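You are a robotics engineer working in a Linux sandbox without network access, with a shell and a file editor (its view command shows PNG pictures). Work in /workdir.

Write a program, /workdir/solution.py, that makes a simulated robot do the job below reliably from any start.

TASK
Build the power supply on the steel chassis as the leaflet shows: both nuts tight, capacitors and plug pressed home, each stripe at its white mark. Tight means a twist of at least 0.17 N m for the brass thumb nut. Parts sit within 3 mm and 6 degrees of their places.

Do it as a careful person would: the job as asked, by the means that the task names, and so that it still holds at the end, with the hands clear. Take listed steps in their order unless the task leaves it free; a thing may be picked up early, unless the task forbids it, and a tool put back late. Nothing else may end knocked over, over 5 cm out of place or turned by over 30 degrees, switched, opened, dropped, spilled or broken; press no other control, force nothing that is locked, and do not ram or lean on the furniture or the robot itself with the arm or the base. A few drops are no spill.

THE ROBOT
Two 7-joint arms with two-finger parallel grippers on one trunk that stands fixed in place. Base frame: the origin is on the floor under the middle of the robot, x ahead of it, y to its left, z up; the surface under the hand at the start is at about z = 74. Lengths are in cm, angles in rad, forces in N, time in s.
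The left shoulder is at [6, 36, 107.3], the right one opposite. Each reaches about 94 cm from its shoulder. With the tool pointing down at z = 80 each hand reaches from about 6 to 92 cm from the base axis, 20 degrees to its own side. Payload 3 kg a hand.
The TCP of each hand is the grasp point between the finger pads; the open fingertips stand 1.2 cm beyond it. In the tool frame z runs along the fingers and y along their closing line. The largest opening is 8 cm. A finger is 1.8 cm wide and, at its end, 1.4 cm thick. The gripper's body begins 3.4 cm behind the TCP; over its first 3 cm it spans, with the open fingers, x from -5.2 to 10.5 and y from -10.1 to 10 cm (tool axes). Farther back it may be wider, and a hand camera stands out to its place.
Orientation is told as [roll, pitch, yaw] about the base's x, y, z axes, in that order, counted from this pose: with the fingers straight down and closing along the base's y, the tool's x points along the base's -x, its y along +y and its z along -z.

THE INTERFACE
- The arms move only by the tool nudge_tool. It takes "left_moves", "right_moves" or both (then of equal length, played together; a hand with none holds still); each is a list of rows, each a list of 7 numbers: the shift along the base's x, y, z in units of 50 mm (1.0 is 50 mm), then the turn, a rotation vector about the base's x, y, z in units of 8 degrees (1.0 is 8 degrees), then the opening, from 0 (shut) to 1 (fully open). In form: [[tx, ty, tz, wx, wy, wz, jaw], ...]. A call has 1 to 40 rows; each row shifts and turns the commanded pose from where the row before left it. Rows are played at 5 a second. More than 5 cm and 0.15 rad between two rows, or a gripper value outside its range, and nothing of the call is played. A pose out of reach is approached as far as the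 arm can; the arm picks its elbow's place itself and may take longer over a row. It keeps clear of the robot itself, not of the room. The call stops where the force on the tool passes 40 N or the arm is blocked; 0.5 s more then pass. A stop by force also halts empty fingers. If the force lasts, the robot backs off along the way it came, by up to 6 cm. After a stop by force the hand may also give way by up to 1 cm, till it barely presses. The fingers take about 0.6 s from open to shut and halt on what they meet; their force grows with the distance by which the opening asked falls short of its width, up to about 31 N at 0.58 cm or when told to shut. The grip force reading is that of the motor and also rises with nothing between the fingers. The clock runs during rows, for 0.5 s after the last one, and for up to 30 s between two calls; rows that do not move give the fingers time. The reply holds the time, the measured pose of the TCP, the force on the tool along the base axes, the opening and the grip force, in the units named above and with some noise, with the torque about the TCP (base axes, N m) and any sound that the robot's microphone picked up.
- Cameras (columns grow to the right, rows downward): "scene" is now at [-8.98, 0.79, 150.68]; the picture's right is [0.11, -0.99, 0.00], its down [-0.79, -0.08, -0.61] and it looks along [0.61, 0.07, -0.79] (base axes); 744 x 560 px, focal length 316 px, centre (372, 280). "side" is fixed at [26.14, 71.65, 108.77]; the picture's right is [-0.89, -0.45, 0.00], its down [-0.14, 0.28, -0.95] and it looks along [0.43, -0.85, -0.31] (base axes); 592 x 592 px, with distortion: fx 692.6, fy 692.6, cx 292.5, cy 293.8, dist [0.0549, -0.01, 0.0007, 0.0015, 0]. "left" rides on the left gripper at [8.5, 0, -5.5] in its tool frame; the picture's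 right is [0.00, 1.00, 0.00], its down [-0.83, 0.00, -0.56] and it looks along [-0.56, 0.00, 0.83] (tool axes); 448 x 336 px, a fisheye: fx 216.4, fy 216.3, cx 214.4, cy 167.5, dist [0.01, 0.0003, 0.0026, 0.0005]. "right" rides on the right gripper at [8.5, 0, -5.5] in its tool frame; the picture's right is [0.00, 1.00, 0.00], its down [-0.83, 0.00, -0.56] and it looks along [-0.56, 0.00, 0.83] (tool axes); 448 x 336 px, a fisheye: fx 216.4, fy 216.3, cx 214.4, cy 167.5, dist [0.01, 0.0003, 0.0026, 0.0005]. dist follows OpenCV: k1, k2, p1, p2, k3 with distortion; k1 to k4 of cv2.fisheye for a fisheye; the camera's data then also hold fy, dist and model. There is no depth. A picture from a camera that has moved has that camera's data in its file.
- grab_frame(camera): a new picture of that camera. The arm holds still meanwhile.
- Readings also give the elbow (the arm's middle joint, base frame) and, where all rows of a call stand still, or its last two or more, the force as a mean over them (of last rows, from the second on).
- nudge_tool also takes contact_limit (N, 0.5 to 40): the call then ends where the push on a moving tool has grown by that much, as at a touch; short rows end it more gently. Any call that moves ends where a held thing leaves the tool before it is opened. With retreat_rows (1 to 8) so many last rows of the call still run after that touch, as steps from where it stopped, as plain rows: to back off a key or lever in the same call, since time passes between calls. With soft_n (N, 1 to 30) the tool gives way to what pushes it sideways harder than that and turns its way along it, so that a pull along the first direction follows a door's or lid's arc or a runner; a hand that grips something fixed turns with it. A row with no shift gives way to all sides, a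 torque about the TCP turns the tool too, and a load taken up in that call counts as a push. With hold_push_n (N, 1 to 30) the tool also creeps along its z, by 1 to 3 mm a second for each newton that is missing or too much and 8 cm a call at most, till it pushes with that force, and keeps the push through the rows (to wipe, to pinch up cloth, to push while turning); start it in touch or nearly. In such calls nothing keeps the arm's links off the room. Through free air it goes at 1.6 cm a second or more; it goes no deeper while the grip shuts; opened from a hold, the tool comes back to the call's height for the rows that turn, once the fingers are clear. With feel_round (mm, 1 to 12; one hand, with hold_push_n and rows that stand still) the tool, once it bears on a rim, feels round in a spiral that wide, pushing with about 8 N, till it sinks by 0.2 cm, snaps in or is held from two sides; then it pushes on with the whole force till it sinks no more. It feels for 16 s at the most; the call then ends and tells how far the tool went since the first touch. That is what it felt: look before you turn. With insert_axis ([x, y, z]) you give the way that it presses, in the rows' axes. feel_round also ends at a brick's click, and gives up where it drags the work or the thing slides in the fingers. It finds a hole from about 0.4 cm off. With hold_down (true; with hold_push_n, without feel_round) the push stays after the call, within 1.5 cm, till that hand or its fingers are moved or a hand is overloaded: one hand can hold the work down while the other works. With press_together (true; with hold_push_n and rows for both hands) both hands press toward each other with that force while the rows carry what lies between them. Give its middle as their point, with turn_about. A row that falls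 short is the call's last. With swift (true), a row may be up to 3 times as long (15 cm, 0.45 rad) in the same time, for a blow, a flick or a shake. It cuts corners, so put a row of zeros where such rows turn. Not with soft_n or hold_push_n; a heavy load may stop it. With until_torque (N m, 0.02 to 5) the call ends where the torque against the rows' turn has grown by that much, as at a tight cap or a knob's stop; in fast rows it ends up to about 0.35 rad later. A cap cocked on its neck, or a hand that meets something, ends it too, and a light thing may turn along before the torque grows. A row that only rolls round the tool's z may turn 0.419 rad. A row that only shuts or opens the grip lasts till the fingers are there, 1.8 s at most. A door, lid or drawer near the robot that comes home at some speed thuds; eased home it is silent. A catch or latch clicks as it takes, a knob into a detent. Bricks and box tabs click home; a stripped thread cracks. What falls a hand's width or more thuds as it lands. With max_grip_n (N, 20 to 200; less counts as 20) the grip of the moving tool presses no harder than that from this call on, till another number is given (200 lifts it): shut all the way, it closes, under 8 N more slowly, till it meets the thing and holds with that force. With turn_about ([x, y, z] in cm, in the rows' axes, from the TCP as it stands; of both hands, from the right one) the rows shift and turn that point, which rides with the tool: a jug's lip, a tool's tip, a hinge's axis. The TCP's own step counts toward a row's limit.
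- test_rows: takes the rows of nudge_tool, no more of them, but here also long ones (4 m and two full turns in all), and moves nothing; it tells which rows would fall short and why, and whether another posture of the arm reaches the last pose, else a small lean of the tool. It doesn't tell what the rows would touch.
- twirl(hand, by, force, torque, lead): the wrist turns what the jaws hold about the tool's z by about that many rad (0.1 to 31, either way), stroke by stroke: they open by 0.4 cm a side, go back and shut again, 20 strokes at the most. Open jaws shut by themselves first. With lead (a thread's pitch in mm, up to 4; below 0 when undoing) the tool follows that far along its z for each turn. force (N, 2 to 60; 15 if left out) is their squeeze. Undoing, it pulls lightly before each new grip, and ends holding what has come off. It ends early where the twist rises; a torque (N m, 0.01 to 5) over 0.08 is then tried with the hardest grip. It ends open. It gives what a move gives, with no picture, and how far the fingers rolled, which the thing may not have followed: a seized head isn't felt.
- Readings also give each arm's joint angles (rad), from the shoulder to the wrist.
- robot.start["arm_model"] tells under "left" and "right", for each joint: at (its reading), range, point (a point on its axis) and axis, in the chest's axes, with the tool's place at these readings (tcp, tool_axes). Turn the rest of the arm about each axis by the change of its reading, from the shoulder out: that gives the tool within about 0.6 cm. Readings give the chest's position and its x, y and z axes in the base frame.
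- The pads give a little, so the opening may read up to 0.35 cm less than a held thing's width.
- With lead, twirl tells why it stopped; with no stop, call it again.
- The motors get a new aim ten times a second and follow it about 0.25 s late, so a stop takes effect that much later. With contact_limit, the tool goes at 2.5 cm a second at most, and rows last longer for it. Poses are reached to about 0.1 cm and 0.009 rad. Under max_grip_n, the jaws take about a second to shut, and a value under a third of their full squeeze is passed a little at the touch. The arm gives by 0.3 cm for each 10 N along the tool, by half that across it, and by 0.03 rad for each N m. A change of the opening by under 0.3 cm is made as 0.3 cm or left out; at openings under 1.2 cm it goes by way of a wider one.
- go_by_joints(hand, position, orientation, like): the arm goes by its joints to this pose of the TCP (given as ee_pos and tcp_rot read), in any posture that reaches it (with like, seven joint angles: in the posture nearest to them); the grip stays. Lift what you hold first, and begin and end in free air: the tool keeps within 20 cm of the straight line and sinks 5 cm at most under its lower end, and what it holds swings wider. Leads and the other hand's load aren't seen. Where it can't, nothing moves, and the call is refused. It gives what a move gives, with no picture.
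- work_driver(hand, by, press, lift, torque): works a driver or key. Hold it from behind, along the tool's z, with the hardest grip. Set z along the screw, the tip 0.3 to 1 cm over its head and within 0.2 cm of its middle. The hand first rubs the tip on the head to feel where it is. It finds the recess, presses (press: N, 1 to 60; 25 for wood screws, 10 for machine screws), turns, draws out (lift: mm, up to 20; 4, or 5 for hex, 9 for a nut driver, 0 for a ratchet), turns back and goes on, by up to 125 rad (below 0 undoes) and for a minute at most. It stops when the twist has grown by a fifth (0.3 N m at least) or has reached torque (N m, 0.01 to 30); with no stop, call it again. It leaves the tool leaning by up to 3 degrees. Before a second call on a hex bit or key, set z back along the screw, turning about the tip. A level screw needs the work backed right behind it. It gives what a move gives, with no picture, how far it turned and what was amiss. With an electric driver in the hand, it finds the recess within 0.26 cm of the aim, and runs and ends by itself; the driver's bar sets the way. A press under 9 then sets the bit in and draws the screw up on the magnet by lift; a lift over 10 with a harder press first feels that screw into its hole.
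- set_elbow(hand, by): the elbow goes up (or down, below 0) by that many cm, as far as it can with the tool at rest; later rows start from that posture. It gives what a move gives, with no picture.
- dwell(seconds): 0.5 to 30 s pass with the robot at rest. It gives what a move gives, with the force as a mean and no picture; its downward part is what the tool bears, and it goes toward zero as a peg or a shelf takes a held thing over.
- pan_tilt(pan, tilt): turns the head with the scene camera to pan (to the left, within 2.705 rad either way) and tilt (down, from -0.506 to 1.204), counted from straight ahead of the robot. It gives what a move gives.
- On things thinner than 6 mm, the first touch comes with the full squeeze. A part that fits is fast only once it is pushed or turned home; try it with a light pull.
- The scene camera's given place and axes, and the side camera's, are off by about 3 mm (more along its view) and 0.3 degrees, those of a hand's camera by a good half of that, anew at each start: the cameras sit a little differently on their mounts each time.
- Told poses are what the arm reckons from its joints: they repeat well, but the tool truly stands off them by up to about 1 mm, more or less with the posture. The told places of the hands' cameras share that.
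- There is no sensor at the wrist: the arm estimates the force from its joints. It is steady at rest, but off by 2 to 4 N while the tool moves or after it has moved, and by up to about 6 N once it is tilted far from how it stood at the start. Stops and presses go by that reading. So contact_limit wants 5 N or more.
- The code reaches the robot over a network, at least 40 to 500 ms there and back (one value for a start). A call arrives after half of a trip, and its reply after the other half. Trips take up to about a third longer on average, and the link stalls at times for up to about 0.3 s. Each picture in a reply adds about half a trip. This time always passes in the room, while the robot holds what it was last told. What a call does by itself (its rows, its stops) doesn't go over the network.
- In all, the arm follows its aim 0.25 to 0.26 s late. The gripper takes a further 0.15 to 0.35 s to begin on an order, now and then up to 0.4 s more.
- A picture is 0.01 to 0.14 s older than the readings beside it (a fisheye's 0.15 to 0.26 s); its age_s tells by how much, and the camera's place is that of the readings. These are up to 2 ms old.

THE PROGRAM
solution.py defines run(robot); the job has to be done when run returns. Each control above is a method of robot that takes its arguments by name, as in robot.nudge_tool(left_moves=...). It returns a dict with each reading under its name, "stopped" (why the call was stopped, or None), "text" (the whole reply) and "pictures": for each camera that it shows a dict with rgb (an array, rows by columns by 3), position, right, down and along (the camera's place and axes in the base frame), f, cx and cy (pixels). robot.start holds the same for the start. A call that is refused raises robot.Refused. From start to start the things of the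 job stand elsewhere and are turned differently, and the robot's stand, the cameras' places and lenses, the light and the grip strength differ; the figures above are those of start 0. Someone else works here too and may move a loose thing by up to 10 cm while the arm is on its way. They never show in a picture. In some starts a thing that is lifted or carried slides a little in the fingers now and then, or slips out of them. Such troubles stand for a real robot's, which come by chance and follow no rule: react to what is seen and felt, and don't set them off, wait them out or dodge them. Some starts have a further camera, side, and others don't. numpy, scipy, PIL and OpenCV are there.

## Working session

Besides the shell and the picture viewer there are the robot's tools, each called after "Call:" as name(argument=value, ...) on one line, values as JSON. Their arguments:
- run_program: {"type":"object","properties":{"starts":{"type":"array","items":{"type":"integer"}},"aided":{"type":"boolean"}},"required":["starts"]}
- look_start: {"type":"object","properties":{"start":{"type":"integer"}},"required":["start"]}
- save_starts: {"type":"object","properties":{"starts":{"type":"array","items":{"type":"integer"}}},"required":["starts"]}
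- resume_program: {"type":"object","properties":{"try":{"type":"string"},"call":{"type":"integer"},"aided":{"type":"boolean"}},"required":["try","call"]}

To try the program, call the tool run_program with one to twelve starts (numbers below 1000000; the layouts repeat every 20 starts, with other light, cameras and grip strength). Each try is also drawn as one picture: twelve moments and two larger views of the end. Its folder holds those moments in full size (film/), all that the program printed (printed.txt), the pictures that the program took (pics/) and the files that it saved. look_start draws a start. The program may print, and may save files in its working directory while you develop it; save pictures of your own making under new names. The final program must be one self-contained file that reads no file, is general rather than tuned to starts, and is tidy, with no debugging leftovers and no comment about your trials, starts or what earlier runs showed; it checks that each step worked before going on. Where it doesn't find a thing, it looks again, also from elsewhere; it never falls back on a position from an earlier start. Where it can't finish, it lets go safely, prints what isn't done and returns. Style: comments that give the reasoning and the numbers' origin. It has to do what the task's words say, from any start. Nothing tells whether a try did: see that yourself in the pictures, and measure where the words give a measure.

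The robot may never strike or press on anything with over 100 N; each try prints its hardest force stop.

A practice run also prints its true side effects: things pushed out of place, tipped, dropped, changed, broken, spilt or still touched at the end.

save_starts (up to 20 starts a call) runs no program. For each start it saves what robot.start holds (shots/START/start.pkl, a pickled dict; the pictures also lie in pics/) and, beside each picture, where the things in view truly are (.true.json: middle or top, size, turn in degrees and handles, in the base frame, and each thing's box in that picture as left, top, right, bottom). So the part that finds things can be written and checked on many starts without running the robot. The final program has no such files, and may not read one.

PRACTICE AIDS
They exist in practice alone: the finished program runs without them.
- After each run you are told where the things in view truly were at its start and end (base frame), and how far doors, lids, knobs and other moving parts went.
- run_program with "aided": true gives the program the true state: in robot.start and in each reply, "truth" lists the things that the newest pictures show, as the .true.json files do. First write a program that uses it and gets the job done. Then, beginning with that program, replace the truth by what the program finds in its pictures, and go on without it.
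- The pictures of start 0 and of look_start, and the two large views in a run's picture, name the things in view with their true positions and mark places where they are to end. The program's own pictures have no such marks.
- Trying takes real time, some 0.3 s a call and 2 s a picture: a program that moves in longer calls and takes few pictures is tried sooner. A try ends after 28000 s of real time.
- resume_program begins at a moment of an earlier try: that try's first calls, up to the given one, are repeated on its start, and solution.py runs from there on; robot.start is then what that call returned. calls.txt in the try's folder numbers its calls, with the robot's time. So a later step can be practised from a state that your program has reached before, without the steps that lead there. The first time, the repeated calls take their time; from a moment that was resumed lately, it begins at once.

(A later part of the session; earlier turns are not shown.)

Call:
run_program(starts=[40,42,43,44,48,51,55,57,58,59], aided=true)

```text
start 40: the program ran to its end; ended at 2217 s after 976 calls; force stops 0; side effects: none; picture: runs/019_start40/film.png
truly, at the start (base frame, cm): steel chassis middle [62.3, 5.0, 77.1], turned -90.0 degrees; rubber disc middle [48.8, 24.7, 76.3], turned 93.0 degrees; rubber disc middle [55.7, 25.1, 76.3], turned 93.0 degrees; steel disc middle [62.7, 25.4, 76.3], turned 93.0 degrees; ring transformer middle [46.1, 9.7, 75.5], turned 179.0 degrees; finned heat sink middle [46.8, -9.2, 75.0], turned -24.0 degrees; square rectifier middle [72.7, 6.7, 74.9], turned -143.0 degrees; brass thumb nut middle [53.7, -10.7, 75.2], turned -25.0 degrees; brass thumb nut middle [48.7, -20.6, 75.2], turned 108.0 degrees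; blue capacitor middle [69.6, -27.3, 75.5], turned -69.0 degrees; blue capacitor middle [55.4, -24.2, 75.5], turned -167.0 degrees; orange terminal plug middle [61.2, -12.2, 75.9], turned 92.0 degrees; capacitor block middle [67.0, -12.0, 74.7], turned -88.0 degrees; peg board middle [55.7, 25.1, 75.3], turned -87.0 degrees; blue banana plug middle [65.7, -35.6, 74.6], turned 90.0 degrees; brown mailer right inner wall middle [57.6, 47.1, 74.1], turned to 0.0 degrees (shut 90.0, open 0.0)
truly, at the end (base frame, cm): steel chassis middle [62.0, 4.9, 77.1], turned -90.0 degrees; rubber disc middle [62.0, 12.3, 79.0], turned 78.0 degrees; rubber disc middle [62.2, 12.3, 75.7], turned 62.0 degrees; steel disc middle [62.0, 12.3, 79.3], turned 78.0 degrees; ring transformer middle [62.0, 12.3, 77.4], turned 124.0 degrees; finned heat sink middle [62.0, 4.3, 76.6], turned -90.0 degrees; square rectifier middle [62.0, 4.3, 76.8], turned -90.0 degrees; brass thumb nut middle [62.0, 4.3, 77.9], turned -34.0 degrees; brass thumb nut middle [62.1, 12.3, 80.7], turned 104.0 degrees; blue capacitor middle [61.5, -3.1, 78.2], turned 90.0 degrees; blue capacitor middle [65.6, -3.1, 78.2], turned 90.0 degrees; orange terminal plug middle [57.7, -3.0, 77.0], turned 90.0 degrees; brown mailer right front ear middle [48.1, 56.4, 74.1], turned to -0.0 degrees (shut 90.0, open 0.0); brown mailer front wall middle [48.0, 68.0, 74.1], turned to -0.0 degrees (shut 90.0, open 0.0); red banana lead middle [53.5, -50.2, 74.3]; brown mailer left front ear middle [48.1, 79.6, 74.1], turned to -0.0 degrees (shut 90.0, open 0.0)
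truly, parts that move: brown mailer right inner wall turns from 90 (shut) to 0 (open) degrees: 0 at the start, 0 to 0 on the way, 0 at the end; brown mailer right front ear turns from 90 (shut) to 0 (open) degrees: -0 at the start, -0 to -0 on the way, -0 at the end; brown mailer front wall turns from 90 (shut) to 0 (open) degrees: -0 at the start, -0 to -0 on the way, -0 at the end; brown mailer left front ear turns from 90 (shut) to 0 (open) degrees: -0 at the start, -0 to -0 on the way, -0 at the end; brown mailer right wall top turns from 90 (shut) to 0 (open) degrees: 0 at the start, 0 to 0 on the way, 0 at the end; brown mailer right outer wall turns from 90 (shut) to 0 (open) degrees: -0 at the start, -0 to -0 on the way, -0 at the end

start 42: the program ran to its end; ended at 1434 s after 795 calls; force stops 0; side effects: none; picture: runs/019_start42/film.png
truly, at the start (base frame, cm): steel chassis middle [52.3, 5.0, 77.1], turned -90.0 degrees; rubber disc middle [41.3, 30.8, 76.3], turned 74.0 degrees; rubber disc middle [48.0, 28.9, 76.3], turned 74.0 degrees; steel disc middle [54.8, 27.0, 76.3], turned 74.0 degrees; ring transformer middle [37.7, 12.0, 75.5], turned 76.0 degrees; finned heat sink middle [41.8, -22.8, 75.0], turned 13.0 degrees; square rectifier middle [41.4, -2.8, 74.9], turned -133.0 degrees; brass thumb nut middle [40.4, -13.3, 75.2], turned -164.0 degrees; brass thumb nut middle [30.5, -15.8, 75.2], turned 19.0 degrees; blue capacitor middle [62.0, -22.3, 75.5], turned -30.0 degrees; blue capacitor middle [52.1, -24.7, 75.5], turned 122.0 degrees; orange terminal plug middle [39.6, -8.4, 74.7], turned -179.0 degrees; capacitor block middle [54.3, -15.5, 74.7], turned -90.0 degrees; leaflet middle [76.0, 5.9, 87.3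], turned -92.0 degrees; blue banana plug middle [55.7, -35.6, 74.6], turned 90.0 degrees; peg board middle [48.0, 28.9, 75.3], turned -106.0 degrees
truly, at the end (base frame, cm): steel chassis middle [52.1, 4.9, 77.1], turned -89.0 degrees; rubber disc middle [52.0, 12.2, 79.0], turned 58.0 degrees; rubber disc middle [52.0, 12.3, 75.7], turned 61.0 degrees; steel disc middle [54.0, 2.5, 75.7], turned 65.0 degrees; ring transformer middle [52.0, 12.3, 77.4], turned 89.0 degrees; finned heat sink middle [41.8, -22.8, 75.0], turned 13.0 degrees; square rectifier middle [41.4, -2.8, 74.9], turned -133.0 degrees; brass thumb nut middle [40.4, -13.3, 75.2], turned -164.0 degrees; brass thumb nut middle [30.5, -15.8, 75.2], turned 19.0 degrees; blue capacitor middle [62.0, -22.3, 75.5], turned -30.0 degrees; blue capacitor middle [52.1, -24.7, 75.5], turned 122.0 degrees; orange terminal plug middle [39.6, -8.4, 74.7], turned -179.0 degrees; brown mailer right front ear middle [38.1, 56.4, 74.1], turned to -0.0 degrees (shut 90.0, open 0.0); brown mailer front wall middle [38.0, 68.0, 74.1], turned to -0.0 degrees (shut 90.0, open 0.0); red banana lead middle [43.5, -50.2, 74.3]; brown mailer right outer wall middle [47.6, 55.0, 74.1], turned to -0.0 degrees (shut 90.0, open 0.0)
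truly, parts that move: brown mailer right front ear turns from 90 (shut) to 0 (open) degrees: -0 at the start, -0 to -0 on the way, -0 at the end; brown mailer front wall turns from 90 (shut) to 0 (open) degrees: -0 at the start, -0 to -0 on the way, -0 at the end; brown mailer right outer wall turns from 90 (shut) to 0 (open) degrees: -0 at the start, -0 to -0 on the way, -0 at the end; brown mailer right inner wall turns from 90 (shut) to 0 (open) degrees: 0 at the start, 0 to 0 on the way, 0 at the end; brown mailer right wall top turns from 90 (shut) to 0 (open) degrees: 0 at the start, 0 to 0 on the way, 0 at the end; brown mailer right lid wing turns from 90 (shut) to 0 (open) degrees: 0 at the start, 0 to 0 on the way, 0 at the end; brown mailer right back ear turns from 90 (shut) to 0 (open) degrees: 0 at the start, 0 to 0 on the way, 0 at the end

start 43: the program ran to its end; ended at 2073 s after 958 calls; force stops 0; side effects: none; picture: runs/019_start43/film.png
truly, at the start (base frame, cm): steel chassis middle [47.3, 5.0, 77.1], turned -90.0 degrees; rubber disc middle [41.5, 25.4, 76.3], turned 116.0 degrees; rubber disc middle [47.8, 28.5, 76.3], turned 116.0 degrees; steel disc middle [54.0, 31.6, 76.3], turned 116.0 degrees; ring transformer middle [29.6, 21.0, 75.5], turned 1.0 degrees; finned heat sink middle [32.7, -2.7, 75.0], turned 160.0 degrees; square rectifier middle [59.1, 15.5, 74.9], turned -75.0 degrees; brass thumb nut middle [36.9, -13.3, 75.2], turned -169.0 degrees; brass thumb nut middle [31.1, -11.4, 75.2], turned 117.0 degrees; blue capacitor middle [57.5, -12.9, 77.2], turned 83.0 degrees; blue capacitor middle [52.2, -22.0, 75.5], turned 139.0 degrees; orange terminal plug middle [39.3, -24.6, 74.7], turned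 152.0 degrees; peg board middle [47.8, 28.5, 75.3], turned -64.0 degrees; capacitor block middle [51.6, -12.2, 74.7], turned -97.0 degrees; leaflet middle [74.6, 8.4, 87.3], turned -90.0 degrees; brown mailer right inner wall middle [42.5, 47.1, 74.1], turned to 0.0 degrees (shut 90.0, open 0.0)
truly, at the end (base frame, cm): steel chassis middle [46.5, 5.1, 77.1], turned -91.0 degrees; rubber disc middle [46.6, 12.5, 75.7], turned 55.0 degrees; rubber disc middle [46.6, 12.5, 79.0], turned 71.0 degrees; steel disc middle [46.6, 12.5, 79.3], turned 100.0 degrees; ring transformer middle [46.6, 12.6, 77.4], turned 5.0 degrees; finned heat sink middle [46.5, 4.6, 76.6], turned -91.0 degrees; square rectifier middle [46.5, 4.6, 76.8], turned 179.0 degrees; brass thumb nut middle [46.5, 4.5, 77.9], turned 171.0 degrees; brass thumb nut middle [46.6, 12.5, 80.7], turned 111.0 degrees; blue capacitor middle [45.9, -2.9, 78.2], turned 89.0 degrees; blue capacitor middle [49.9, -2.9, 78.2], turned 89.0 degrees; orange terminal plug middle [42.1, -2.8, 77.0], turned 89.0 degrees; brown mailer right front ear middle [33.1, 56.4, 74.1], turned to -0.0 degrees (shut 90.0, open 0.0); brown mailer front wall middle [33.0, 68.0, 74.1], turned to -0.0 degrees (shut 90.0, open 0.0); red banana lead middle [38.5, -50.2, 74.3]; brown mailer right outer wall middle [42.5, 55.0, 74.1], turned to -0.0 degrees (shut 90.0, open 0.0)
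truly, parts that move: brown mailer right inner wall turns from 90 (shut) to 0 (open) degrees: 0 at the start, 0 to 0 on the way, 0 at the end; brown mailer right front ear turns from 90 (shut) to 0 (open) degrees: -0 at the start, -0 to -0 on the way, -0 at the end; brown mailer front wall turns from 90 (shut) to 0 (open) degrees: -0 at the start, -0 to -0 on the way, -0 at the end; brown mailer right outer wall turns from 90 (shut) to 0 (open) degrees: -0 at the start, -0 to -0 on the way, -0 at the end; brown mailer right wall top turns from 90 (shut) to 0 (open) degrees: 0 at the start, 0 to 0 on the way, 0 at the end; brown mailer right back ear turns from 90 (shut) to 0 (open) degrees: 0 at the start, 0 to 0 on the way, 0 at the end

start 44: the program ran to its end; ended at 2557 s after 1227 calls; force stops 0; side effects: none; picture: runs/019_start44/film.png
truly, at the start (base frame, cm): steel chassis middle [50.1, -1.3, 77.1], turned 80.0 degrees; rubber disc middle [41.3, 27.6, 76.3], turned 73.0 degrees; rubber disc middle [48.0, 25.6, 76.3], turned 73.0 degrees; steel disc middle [54.7, 23.5, 76.3], turned 73.0 degrees; ring transformer middle [32.6, 12.2, 75.5], turned -43.0 degrees; finned heat sink middle [36.7, 0.2, 75.0], turned -98.0 degrees; square rectifier middle [32.9, 22.2, 74.9], turned 12.0 degrees; brass thumb nut middle [36.2, -7.4, 75.2], turned 108.0 degrees; brass thumb nut middle [29.6, -20.4, 75.2], turned -23.0 degrees; blue capacitor middle [56.2, -19.7, 77.2], turned 92.0 degrees; blue capacitor middle [56.7, -29.0, 75.5], turned 123.0 degrees; orange terminal plug middle [38.3, -15.1, 74.7], turned 107.0 degrees; capacitor block middle [50.2, -19.9, 74.7], turned -88.0 degrees; leaflet middle [71.1, 2.1, 87.3], turned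 -88.0 degrees; peg board middle [48.0, 25.6, 75.3], turned -107.0 degrees; blue banana plug middle [50.7, -40.6, 74.6], turned 90.0 degrees
truly, at the end (base frame, cm): steel chassis middle [49.6, -1.4, 77.1], turned 80.0 degrees; rubber disc middle [48.4, -8.7, 79.0], turned 33.0 degrees; rubber disc middle [48.3, -8.7, 75.7], turned 34.0 degrees; steel disc middle [48.4, -8.7, 79.3], turned 33.0 degrees; ring transformer middle [48.3, -8.7, 77.4], turned -53.0 degrees; finned heat sink middle [49.7, -0.8, 76.6], turned -100.0 degrees; square rectifier middle [49.7, -0.8, 76.8], turned -10.0 degrees; brass thumb nut middle [49.7, -0.8, 77.9], turned 56.0 degrees; brass thumb nut middle [48.3, -8.7, 80.7], turned -93.0 degrees; blue capacitor middle [47.6, 7.1, 78.2], turned -100.0 degrees; blue capacitor middle [51.5, 6.4, 78.2], turned -100.0 degrees; orange terminal plug middle [55.5, 5.4, 77.7], turned -114.0 degrees; brown mailer front wall middle [33.0, 63.0, 74.1], turned to -0.0 degrees (shut 90.0, open 0.0); red banana lead middle [38.5, -55.2, 74.3]; brown mailer right front ear middle [33.1, 51.4, 74.1], turned to -0.0 degrees (shut 90.0, open 0.0); brown mailer middle [42.5, 63.0, 74.1], turned -90.0 degrees
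truly, parts that move: brown mailer front wall turns from 90 (shut) to 0 (open) degrees: -0 at the start, -0 to -0 on the way, -0 at the end; brown mailer right front ear turns from 90 (shut) to 0 (open) degrees: -0 at the start, -0 to -0 on the way, -0 at the end; brown mailer left front ear turns from 90 (shut) to 0 (open) degrees: -0 at the start, -0 to -0 on the way, -0 at the end; brown mailer right inner wall turns from 90 (shut) to 0 (open) degrees: 0 at the start, 0 to 0 on the way, 0 at the end; brown mailer right wall top turns from 90 (shut) to 0 (open) degrees: 0 at the start, 0 to 0 on the way, 0 at the end; brown mailer right outer wall turns from 90 (shut) to 0 (open) degrees: -0 at the start, -0 to -0 on the way, -0 at the end

start 48: the program ran to its end; ended at 965 s after 478 calls; force stops 1, the hardest at 49 N; side effects: none; picture: runs/019_start48/film.png
truly, at the start (base frame, cm): steel chassis middle [45.0, 8.6, 77.1], turned 86.0 degrees; rubber disc middle [40.1, 26.3, 76.3], turned 103.0 degrees; rubber disc middle [46.9, 27.9, 76.3], turned 103.0 degrees; steel disc middle [53.7, 29.5, 76.3], turned 103.0 degrees; ring transformer middle [31.0, 1.5, 75.5], turned -177.0 degrees; finned heat sink middle [31.3, 17.3, 75.0], turned 80.0 degrees; square rectifier middle [55.9, 1.4, 74.9], turned -177.0 degrees; brass thumb nut middle [31.7, -10.6, 75.2], turned 126.0 degrees; brass thumb nut middle [39.7, -8.7, 75.2], turned -153.0 degrees; blue capacitor middle [51.5, -18.5, 77.2], turned 99.0 degrees; blue capacitor middle [45.5, -19.5, 77.2], turned 99.0 degrees; orange terminal plug middle [51.5, -6.5, 74.7], turned 91.0 degrees; peg board middle [46.9, 27.9, 75.3], turned -77.0 degrees; capacitor block middle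 [45.5, -19.5, 74.7], turned -81.0 degrees; brown mailer right inner wall middle [42.5, 47.1, 74.1], turned to 0.0 degrees (shut 90.0, open 0.0); brown mailer right wall top middle [42.5, 51.0, 74.1], turned to 0.0 degrees (shut 90.0, open 0.0)
truly, at the end (base frame, cm): steel chassis middle [44.8, 8.5, 77.1], turned 79.0 degrees; rubber disc middle [43.5, 1.3, 75.7], turned 47.0 degrees; rubber disc middle [43.5, 1.2, 79.0], turned 48.0 degrees; steel disc middle [43.4, 1.2, 79.3], turned 64.0 degrees; ring transformer middle [43.5, 1.3, 77.4], turned -173.0 degrees; finned heat sink middle [45.0, 9.1, 76.6], turned 79.0 degrees; square rectifier middle [44.9, 9.1, 76.8], turned -101.0 degrees; brass thumb nut middle [31.7, -10.6, 75.2], turned 126.0 degrees; brass thumb nut middle [44.9, 9.1, 77.9], turned 158.0 degrees; blue capacitor middle [51.5, -18.5, 77.2], turned 99.0 degrees; blue capacitor middle [45.5, -19.5, 77.2], turned 99.0 degrees; orange terminal plug middle [51.5, -6.5, 74.7], turned 91.0 degrees; brown mailer right front ear middle [33.1, 56.4, 74.1], turned to -0.0 degrees (shut 90.0, open 0.0); brown mailer front wall middle [33.0, 68.0, 74.1], turned to -0.0 degrees (shut 90.0, open 0.0); red banana lead middle [38.5, -50.2, 74.3]; brown mailer right outer wall middle [42.5, 55.0, 74.1], turned to -0.0 degrees (shut 90.0, open 0.0)
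truly, parts that move: brown mailer right inner wall turns from 90 (shut) to 0 (open) degrees: 0 at the start, 0 to 0 on the way, 0 at the end; brown mailer right wall top turns from 90 (shut) to 0 (open) degrees: 0 at the start, 0 to 0 on the way, 0 at the end; brown mailer right front ear turns from 90 (shut) to 0 (open) degrees: -0 at the start, -0 to -0 on the way, -0 at the end; brown mailer front wall turns from 90 (shut) to 0 (open) degrees: -0 at the start, -0 to -0 on the way, -0 at the end; brown mailer right outer wall turns from 90 (shut) to 0 (open) degrees: -0 at the start, -0 to -0 on the way, -0 at the end; brown mailer right back ear turns from 90 (shut) to 0 (open) degrees: 0 at the start, 0 to 0 on the way, 0 at the end

start 51: the program ran to its end; ended at 4414 s after 1931 calls; force stops 0; side effects: none; picture: runs/019_start51/film.png
truly, at the start (base frame, cm): steel chassis middle [57.3, 5.0, 77.1], turned -90.0 degrees; rubber disc middle [44.4, 31.6, 76.3], turned 63.0 degrees; rubber disc middle [50.6, 28.4, 76.3], turned 63.0 degrees; steel disc middle [56.8, 25.3, 76.3], turned 63.0 degrees; ring transformer middle [69.6, 7.3, 75.5], turned -84.0 degrees; finned heat sink middle [44.3, -24.9, 75.0], turned 3.0 degrees; square rectifier middle [41.6, -6.7, 74.9], turned -12.0 degrees; brass thumb nut middle [41.7, 0.8, 75.2], turned -26.0 degrees; brass thumb nut middle [38.1, -14.8, 75.2], turned 97.0 degrees; blue capacitor middle [67.2, -22.9, 75.5], turned 121.0 degrees; blue capacitor middle [60.0, -22.9, 75.5], turned 65.0 degrees; orange terminal plug middle [47.6, -18.8, 74.7], turned -152.0 degrees; peg board middle [50.6, 28.4, 75.3], turned -117.0 degrees; blue banana plug middle [60.7, -35.6, 74.6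], turned 90.0 degrees; capacitor block middle [59.3, -15.5, 74.7], turned -90.0 degrees; blue banana plug middle [60.7, -40.8, 74.6], turned 90.0 degrees
truly, at the end (base frame, cm): steel chassis middle [54.7, 6.2, 77.1], turned -88.0 degrees; rubber disc middle [54.5, 13.6, 79.0], turned 35.0 degrees; rubber disc middle [54.5, 13.7, 75.7], turned 50.0 degrees; steel disc middle [54.5, 13.6, 79.3], turned 50.0 degrees; ring transformer middle [54.5, 13.6, 77.4], turned -127.0 degrees; finned heat sink middle [54.7, 5.6, 76.6], turned 92.0 degrees; square rectifier middle [54.8, 5.6, 76.8], turned 2.0 degrees; brass thumb nut middle [54.7, 5.6, 77.9], turned -81.0 degrees; brass thumb nut middle [54.5, 13.6, 80.7], turned 93.0 degrees; blue capacitor middle [58.5, -1.7, 78.2], turned 92.0 degrees; blue capacitor middle [54.5, -1.8, 78.2], turned 92.0 degrees; orange terminal plug middle [42.2, -9.0, 74.7], turned -92.0 degrees; brown mailer right front ear middle [43.1, 56.4, 74.1], turned to -0.0 degrees (shut 90.0, open 0.0); brown mailer front wall middle [43.0, 68.0, 74.1], turned to -0.0 degrees (shut 90.0, open 0.0); red banana lead middle [48.5, -50.2, 74.3]; brown mailer right outer wall middle [52.5, 55.0, 74.1], turned to -0.0 degrees (shut 90.0, open 0.0)
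truly, parts that move: brown mailer right front ear turns from 90 (shut) to 0 (open) degrees: -0 at the start, -0 to -0 on the way, -0 at the end; brown mailer front wall turns from 90 (shut) to 0 (open) degrees: -0 at the start, -0 to -0 on the way, -0 at the end; brown mailer right outer wall turns from 90 (shut) to 0 (open) degrees: -0 at the start, -0 to -0 on the way, -0 at the end; brown mailer right inner wall turns from 90 (shut) to 0 (open) degrees: 0 at the start, 0 to 0 on the way, 0 at the end; brown mailer right wall top turns from 90 (shut) to 0 (open) degrees: 0 at the start, 0 to 0 on the way, 0 at the end

start 55: the program ran to its end; ended at 1619 s after 835 calls; force stops 0; side effects: none; picture: runs/019_start55/film.png
truly, at the start (base frame, cm): steel chassis middle [54.9, 11.9, 77.1], turned 63.0 degrees; rubber disc middle [43.5, 30.4, 76.3], turned 90.0 degrees; rubber disc middle [50.5, 30.5, 76.3], turned 90.0 degrees; steel disc middle [57.5, 30.5, 76.3], turned 90.0 degrees; ring transformer middle [38.0, 20.4, 75.5], turned 53.0 degrees; finned heat sink middle [37.7, 41.6, 75.0], turned 37.0 degrees; square rectifier middle [34.6, 9.4, 74.9], turned -43.0 degrees; brass thumb nut middle [40.2, 3.4, 75.2], turned -126.0 degrees; brass thumb nut middle [39.8, -7.6, 75.2], turned 122.0 degrees; blue capacitor middle [61.8, -19.4, 75.5], turned -141.0 degrees; blue capacitor middle [51.0, -21.6, 75.5], turned -68.0 degrees; orange terminal plug middle [36.4, -18.0, 74.7], turned -179.0 degrees; peg board middle [50.5, 30.5, 75.3], turned -90.0 degrees; brown mailer right inner wall middle [47.5, 52.1, 74.1], turned to 0.0 degrees (shut 90.0, open 0.0); brown mailer right wall top middle [47.5, 56.0, 74.1], turned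 to 0.0 degrees (shut 90.0, open 0.0); capacitor block middle [54.3, -10.5, 74.7], turned -90.0 degrees
truly, at the end (base frame, cm): steel chassis middle [53.8, 12.2, 77.1], turned 61.0 degrees; rubber disc middle [50.3, 5.7, 79.0], turned 61.0 degrees; rubber disc middle [50.3, 5.7, 75.7], turned 46.0 degrees; steel disc middle [50.3, 5.7, 79.3], turned 46.0 degrees; ring transformer middle [50.3, 5.7, 77.4], turned 40.0 degrees; finned heat sink middle [54.1, 12.7, 76.6], turned -118.0 degrees; square rectifier middle [54.1, 12.6, 76.8], turned -29.0 degrees; brass thumb nut middle [54.1, 12.7, 77.9], turned -138.0 degrees; brass thumb nut middle [50.3, 5.7, 80.7], turned 131.0 degrees; blue capacitor middle [58.2, 18.9, 78.2], turned -119.0 degrees; blue capacitor middle [54.7, 20.8, 78.2], turned -119.0 degrees; orange terminal plug middle [61.5, 17.1, 77.0], turned -119.0 degrees; brown mailer right front ear middle [38.1, 61.4, 74.1], turned to -0.0 degrees (shut 90.0, open 0.0); brown mailer front wall middle [38.0, 73.0, 74.1], turned to -0.0 degrees (shut 90.0, open 0.0); brown mailer right outer wall middle [47.5, 60.0, 74.1], turned to -0.0 degrees (shut 90.0, open 0.0); brown mailer right wall top middle [47.5, 56.0, 74.1], turned to 0.0 degrees (shut 90.0, open 0.0)
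truly, parts that move: brown mailer right inner wall turns from 90 (shut) to 0 (open) degrees: 0 at the start, 0 to 0 on the way, 0 at the end; brown mailer right wall top turns from 90 (shut) to 0 (open) degrees: 0 at the start, 0 to 0 on the way, 0 at the end; brown mailer right front ear turns from 90 (shut) to 0 (open) degrees: -0 at the start, -0 to -0 on the way, -0 at the end; brown mailer front wall turns from 90 (shut) to 0 (open) degrees: -0 at the start, -0 to -0 on the way, -0 at the end; brown mailer right outer wall turns from 90 (shut) to 0 (open) degrees: -0 at the start, -0 to -0 on the way, -0 at the end

start 57: the program ran to its end; ended at 824 s after 485 calls; force stops 0; side effects: none; picture: runs/019_start57/film.png
truly, at the start (base frame, cm): steel chassis middle [47.3, -5.0, 77.1], turned -90.0 degrees; rubber disc middle [40.1, 22.5, 76.3], turned 75.0 degrees; rubber disc middle [46.8, 20.7, 76.3], turned 75.0 degrees; steel disc middle [53.6, 18.9, 76.3], turned 75.0 degrees; ring transformer middle [35.4, -2.4, 75.5], turned -104.0 degrees; finned heat sink middle [35.8, -12.3, 75.0], turned 72.0 degrees; square rectifier middle [29.3, 17.9, 74.9], turned 69.0 degrees; brass thumb nut middle [32.2, -19.1, 75.2], turned -14.0 degrees; brass thumb nut middle [37.9, -19.0, 75.2], turned -89.0 degrees; blue capacitor middle [53.8, -34.7, 75.5], turned -109.0 degrees; blue capacitor middle [46.2, -36.2, 75.5], turned -50.0 degrees; orange terminal plug middle [40.6, -33.7, 74.7], turned -125.0 degrees; capacitor block middle [49.3, -25.5, 74.7], turned -90.0 degrees; peg board middle [46.8, 20.7, 75.3], turned -105.0 degrees; blue banana plug middle [50.7, -45.6, 74.6], turned 90.0 degrees; brown mailer right inner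 wall middle [42.6, 37.1, 74.1], turned to 0.0 degrees (shut 90.0, open 0.0)
truly, at the end (base frame, cm): steel chassis middle [47.3, -5.0, 77.1], turned -90.0 degrees; rubber disc middle [47.4, 2.4, 79.0], turned 60.0 degrees; rubber disc middle [47.4, 2.5, 75.7], turned 45.0 degrees; steel disc middle [47.4, 2.5, 79.3], turned 60.0 degrees; ring transformer middle [47.4, 2.4, 77.4], turned -90.0 degrees; finned heat sink middle [47.4, -5.6, 76.6], turned 90.0 degrees; square rectifier middle [29.3, 17.9, 74.9], turned 69.0 degrees; brass thumb nut middle [32.2, -19.1, 75.2], turned -14.0 degrees; brass thumb nut middle [37.9, -19.0, 75.2], turned -89.0 degrees; blue capacitor middle [53.8, -34.7, 75.5], turned -109.0 degrees; blue capacitor middle [46.2, -36.2, 75.5], turned -50.0 degrees; orange terminal plug middle [40.6, -33.7, 74.7], turned -125.0 degrees; brown mailer front wall middle [33.0, 58.0, 74.1], turned to -0.0 degrees (shut 90.0, open 0.0); red banana lead middle [38.5, -60.2, 74.3]; brown mailer left front ear middle [33.1, 69.6, 74.1], turned to -0.0 degrees (shut 90.0, open 0.0); brown mailer middle [42.6, 58.0, 74.1], turned -90.0 degrees
truly, parts that move: brown mailer right inner wall turns from 90 (shut) to 0 (open) degrees: 0 at the start, 0 to 0 on the way, 0 at the end; brown mailer front wall turns from 90 (shut) to 0 (open) degrees: -0 at the start, -0 to -0 on the way, -0 at the end; brown mailer left front ear turns from 90 (shut) to 0 (open) degrees: -0 at the start, -0 to -0 on the way, -0 at the end; brown mailer right front ear turns from 90 (shut) to 0 (open) degrees: -0 at the start, -0 to -0 on the way, -0 at the end; brown mailer right wall top turns from 90 (shut) to 0 (open) degrees: 0 at the start, 0 to 0 on the way,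 0 at the end; brown mailer right outer wall turns from 90 (shut) to 0 (open) degrees: -0 at the start, -0 to -0 on the way, -0 at the end; brown mailer right back ear turns from 90 (shut) to 0 (open) degrees: 0 at the start, 0 to 0 on the way, 0 at the end

start 58: the program ran to its end; ended at 1216 s after 490 calls; force stops 0; side effects: none; picture: runs/019_start58/film.png
truly, at the start (base frame, cm): steel chassis middle [47.3, 5.0, 77.1], turned -90.0 degrees; rubber disc middle [39.1, 24.5, 76.3], turned 95.0 degrees; rubber disc middle [46.0, 25.1, 76.3], turned 95.0 degrees; steel disc middle [53.0, 25.7, 76.3], turned 95.0 degrees; ring transformer middle [35.7, 35.8, 75.5], turned -168.0 degrees; finned heat sink middle [34.5, -1.2, 75.0], turned 113.0 degrees; square rectifier middle [62.1, -22.3, 74.9], turned -62.0 degrees; brass thumb nut middle [36.6, -9.0, 75.2], turned -18.0 degrees; brass thumb nut middle [40.6, -26.0, 75.2], turned -6.0 degrees; blue capacitor middle [70.2, -20.8, 75.5], turned -134.0 degrees; blue capacitor middle [53.6, -26.2, 75.5], turned -83.0 degrees; orange terminal plug middle [41.3, -17.5, 75.9], turned 90.0 degrees; peg board middle [46.0, 25.1, 75.3], turned -85.0 degrees; leaflet middle [70.9, 9.5, 87.3], turned -91.0 degrees; brown mailer right inner wall middle [42.5, 47.1, 74.1], turned to 0.0 degrees (shut 90.0, open 0.0); capacitor block middle [47.1, -17.5, 74.7], turned -90.0 degrees
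truly, at the end (base frame, cm): 
truly, parts that move: brown mailer right inner wall turns from 90 (shut) to 0 (open) degrees: 0 at the start, 0 to 0 on the way, 0 at the end; brown mailer right front ear turns from 90 (shut) to 0 (open) degrees: -0 at the start, -0 to -0 on the way, -0 at the end; brown mailer front wall turns from 90 (shut) to 0 (open) degrees: -0 at the start, -0 to -0 on the way, -0 at the end; brown mailer right outer wall turns from 90 (shut) to 0 (open) degrees: -0 at the start, -0 to -0 on the way, -0 at the end; brown mailer right wall top turns from 90 (shut) to 0 (open) degrees: 0 at the start, 0 to 0 on the way, 0 at the end

start 59: the program ran to its end; ended at 2045 s after 1065 calls; force stops 0; side effects: none; picture: runs/019_start59/film.png
truly, at the start (base frame, cm): steel chassis middle [51.9, 7.7, 77.1], turned 104.0 degrees; rubber disc middle [37.8, 26.0, 76.3], turned 92.0 degrees; rubber disc middle [44.8, 26.3, 76.3], turned 92.0 degrees; steel disc middle [51.8, 26.6, 76.3], turned 92.0 degrees; ring transformer middle [38.7, 36.0, 75.5], turned -125.0 degrees; finned heat sink middle [32.6, 13.9, 75.0], turned -54.0 degrees; square rectifier middle [34.8, -15.8, 74.9], turned 3.0 degrees; brass thumb nut middle [37.9, -6.5, 75.2], turned 104.0 degrees; brass thumb nut middle [31.7, -6.0, 75.2], turned -90.0 degrees; blue capacitor middle [65.6, -24.4, 75.5], turned 57.0 degrees; blue capacitor middle [57.8, -25.2, 75.5], turned 29.0 degrees; orange terminal plug middle [40.1, 2.1, 74.7], turned -13.0 degrees; peg board middle [44.8, 26.3, 75.3], turned -88.0 degrees; blue banana plug middle [50.7, -35.6, 74.6], turned 90.0 degrees; blue banana plug middle [50.7, -40.8, 74.6], turned 90.0 degrees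; capacitor block middle [49.3, -15.5, 74.7], turned -90.0 degrees
truly, at the end (base frame, cm): steel chassis middle [51.3, 8.0, 77.1], turned 104.0 degrees; rubber disc middle [53.1, 0.9, 79.0], turned 77.0 degrees; rubber disc middle [53.1, 0.8, 75.7], turned 46.0 degrees; steel disc middle [53.1, 0.8, 79.3], turned 62.0 degrees; ring transformer middle [53.1, 0.8, 77.4], turned -156.0 degrees; finned heat sink middle [51.1, 8.5, 76.6], turned -75.0 degrees; square rectifier middle [51.2, 8.5, 76.8], turned 14.0 degrees; brass thumb nut middle [51.2, 8.6, 77.9], turned 105.0 degrees; brass thumb nut middle [53.1, 0.8, 80.7], turned -101.0 degrees; blue capacitor middle [49.8, 15.9, 78.2], turned -76.0 degrees; blue capacitor middle [46.0, 14.9, 78.2], turned -76.0 degrees; orange terminal plug middle [53.5, 16.8, 77.0], turned -76.0 degrees; brown mailer right front ear middle [33.1, 56.4, 74.1], turned to -0.0 degrees (shut 90.0, open 0.0); brown mailer front wall middle [33.0, 68.0, 74.1], turned to -0.0 degrees (shut 90.0, open 0.0); red banana lead middle [38.5, -50.2, 74.3]; brown mailer right outer wall middle [42.5, 55.0, 74.1], turned to -0.0 degrees (shut 90.0, open 0.0)
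truly, parts that move: brown mailer right front ear turns from 90 (shut) to 0 (open) degrees: -0 at the start, -0 to -0 on the way, -0 at the end; brown mailer front wall turns from 90 (shut) to 0 (open) degrees: -0 at the start, -0 to -0 on the way, -0 at the end; brown mailer right outer wall turns from 90 (shut) to 0 (open) degrees: -0 at the start, -0 to -0 on the way, -0 at the end; brown mailer right inner wall turns from 90 (shut) to 0 (open) degrees: 0 at the start, 0 to 0 on the way, 0 at the end; brown mailer right wall top turns from 90 (shut) to 0 (open) degrees: 0 at the start, 0 to 0 on the way, 0 at the end
```

```bash
cd /workdir && python3 dev/sum.py 019
```

```text
019_start40 rub tra <#139 transformer slipped out.> tra rub ste hea rec:lay <#319 rectifier slipped out.> rec thu w0.35 thu <#468 thumb nut slipped out.> thu w0.39 cap:lay cap:stand cap:lay <#655 capacitor has moved.> cap:lay cap:lay <#706 hand met something.> cap:lay cap:stand cap <#816 capacitor slipped out.> cap cap plu BUILT END 976 188 2216.6 398
019_start42 rub tra rub ste <#193 steel disc slipped out.> ste <#295 fingers missed steel disc.> ste <#392 fingers missed steel disc.> <#471 steel disc was not found.> <#553 steel disc was not found.> <#635 steel disc was not found.> ste <#714 steel disc is not where it was.> ste <#791 fingers missed steel disc.> Not fitted: steel disc END 795 181 1434.0 336
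019_start43 rub tra:lay tra <#154 transformer slipped out.> tra rub <#228 UNWIND> ste hea rec <#343 rectifier is not where it was.> rec thu w0.40 thu w0.39 plu:lay plu:stand cap:lay <#626 UNWIND> <[659 LEANT> <#654 hand met something on its way.> cap:stand <#695 capacitor slipped out.> cap:lay cap:stand cap cap <#845 there is no room to set capacitor down as > cap plu BUILT END 958 186 2073.3 326
019_start44 rub tra rub ste hea rec thu w0.18 <#411 nut is not tight yet.> w0.28 thu:lay thu w0.37 plu:lay plu:stand <#646 plug has moved.> plu:stand cap:lay <#723 UNWIND> <#731 hand met something.> cap:lay <#757 hand met something.> cap:lay <#783 hand met something.> cap:lay <#809 hand met something.> cap:lay <#837 hand met something.> cap:lay <#863 hand met something.> cap:lay <#889 hand met something.> cap:lay <#917 hand met something.> cap cap:lay cap:stand cap plu <#1097 plug has moved.> plu <#1150 plug is not home yet.> <#1162 plug is not home yet.> <#1174 plug is not home yet.> <#1186 plug is not home yet.> <#1198 plug is not home yet.> <#1210 plug is not home yet.> <#1222 plug is not home yet.> Not fitted: plug END 1227 221 2556.7 11
019_start48 rub <[102 FORCE 49> tra rub ste hea rec thu w0.21 <#381 chassis is not where it was.> thu <#404 thumb nut slipped out.> <#417 there is no room to grip thumb nut.> <#431 there is no room to grip thumb nut.> <#442 there is no room to grip thumb nut.> <#453 there is no room to grip thumb nut.> <#464 there is no room to grip thumb nut.> <#475 there is no room to grip thumb nut.> Not fitted: thumb nut, END 478 102 964.5 168.
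019_start51 rub tra rub ste hea rec thu w0.42 thu w0.22 plu:lay plu:stand <#523 arm fell short.> plu:stand <#559 arm fell short.> plu:stand <#589 arm fell short.> plu:stand <#621 arm fell short.> plu:stand <#653 arm fell short.> plu:stand <#683 arm fell short.> plu:stand <#713 arm fell short.> plu:stand <#743 arm fell short.> cap:lay <#762 capacitor has moved.> cap:lay cap:stand cap:lay cap:stand cap <#915 capacitor has moved.> cap cap <#975 chassis is not where it was.> cap <#996 capacitor has moved.> cap <#1014 chassis is not where it was.> cap plu:stand <#1106 arm fell short.> plu:stand <#1138 arm fell short.> plu:stand <#1170 arm fell short.> plu:stand <#1202 arm fell short.> plu:stand <#1232 arm fell short.> plu:stand <#1262 arm fell short.> plu:stand <#1294 arm fell short.> plu:stand <#1324 arm fell short.> cap:lay cap:stand cap plu:stand <#1469 arm fell short.> plu:stand <#1499 arm fell short
019_start55 rub tra rub (f) <#183 AGAIN> ste hea rec thu w0.41 thu w0.25 plu:stand cap:lay cap:stand cap:lay <#597 capacitor has moved.> cap:lay cap:stand <#643 capacitor has moved.> cap:stand cap cap plu BUILT END 835 159 1618.6 189
019_start57 rub tra rub ste hea rec <#270 rectifier is not where it was.> rec <#294 rectifier is not where it was.> rec <#324 rectifier is not where it was.> rec <#354 rectifier is not where it was.> rec <#386 rectifier is not where it was.> rec <#414 rectifier is not where it was.> rec <#448 rectifier is not where it was.> rec <#478 rectifier is not where it was.> Not fitted: rectifier, END 485 87 823.9 141.7
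019_start58 rub tra rub ste hea rec thu <#316 thumb nut is not where it was.> thu w0.23 <#408 there is no room to grip thumb nut.> <#419 there is no room to grip thumb nut.> <#430 there is no room to grip thumb nut.> <#441 there is no room to grip thumb nut.> <#452 there is no room to grip thumb nut.> <#463 there is no room to grip thumb nut.> <#474 there is no room to grip thumb nut.> <#485 there is no room to grip thumb nut.> Not fitted: thumb nut, END 490 103 1216.3 245
019_start59 rub tra rub ste hea rec thu w0.35 thu w0.43 plu:lay plu:stand <#507 arm fell short.> plu:stand <#535 arm fell short.> plu:stand <#563 arm fell short.> plu:stand <#593 arm fell short.> plu:stand <#621 arm fell short.> plu:stand <#649 arm fell short.> plu:stand <#677 plug has moved.> plu:lay <#693 plug has moved.> cap:lay cap:lay <#734 capacitor is not where it was.> cap:lay <#766 capacitor has moved.> cap:stand <#777 capacitor has moved.> cap:stand cap:lay cap:stand cap plu:stand cap plu BUILT END 1065 194 2045.0 25
```

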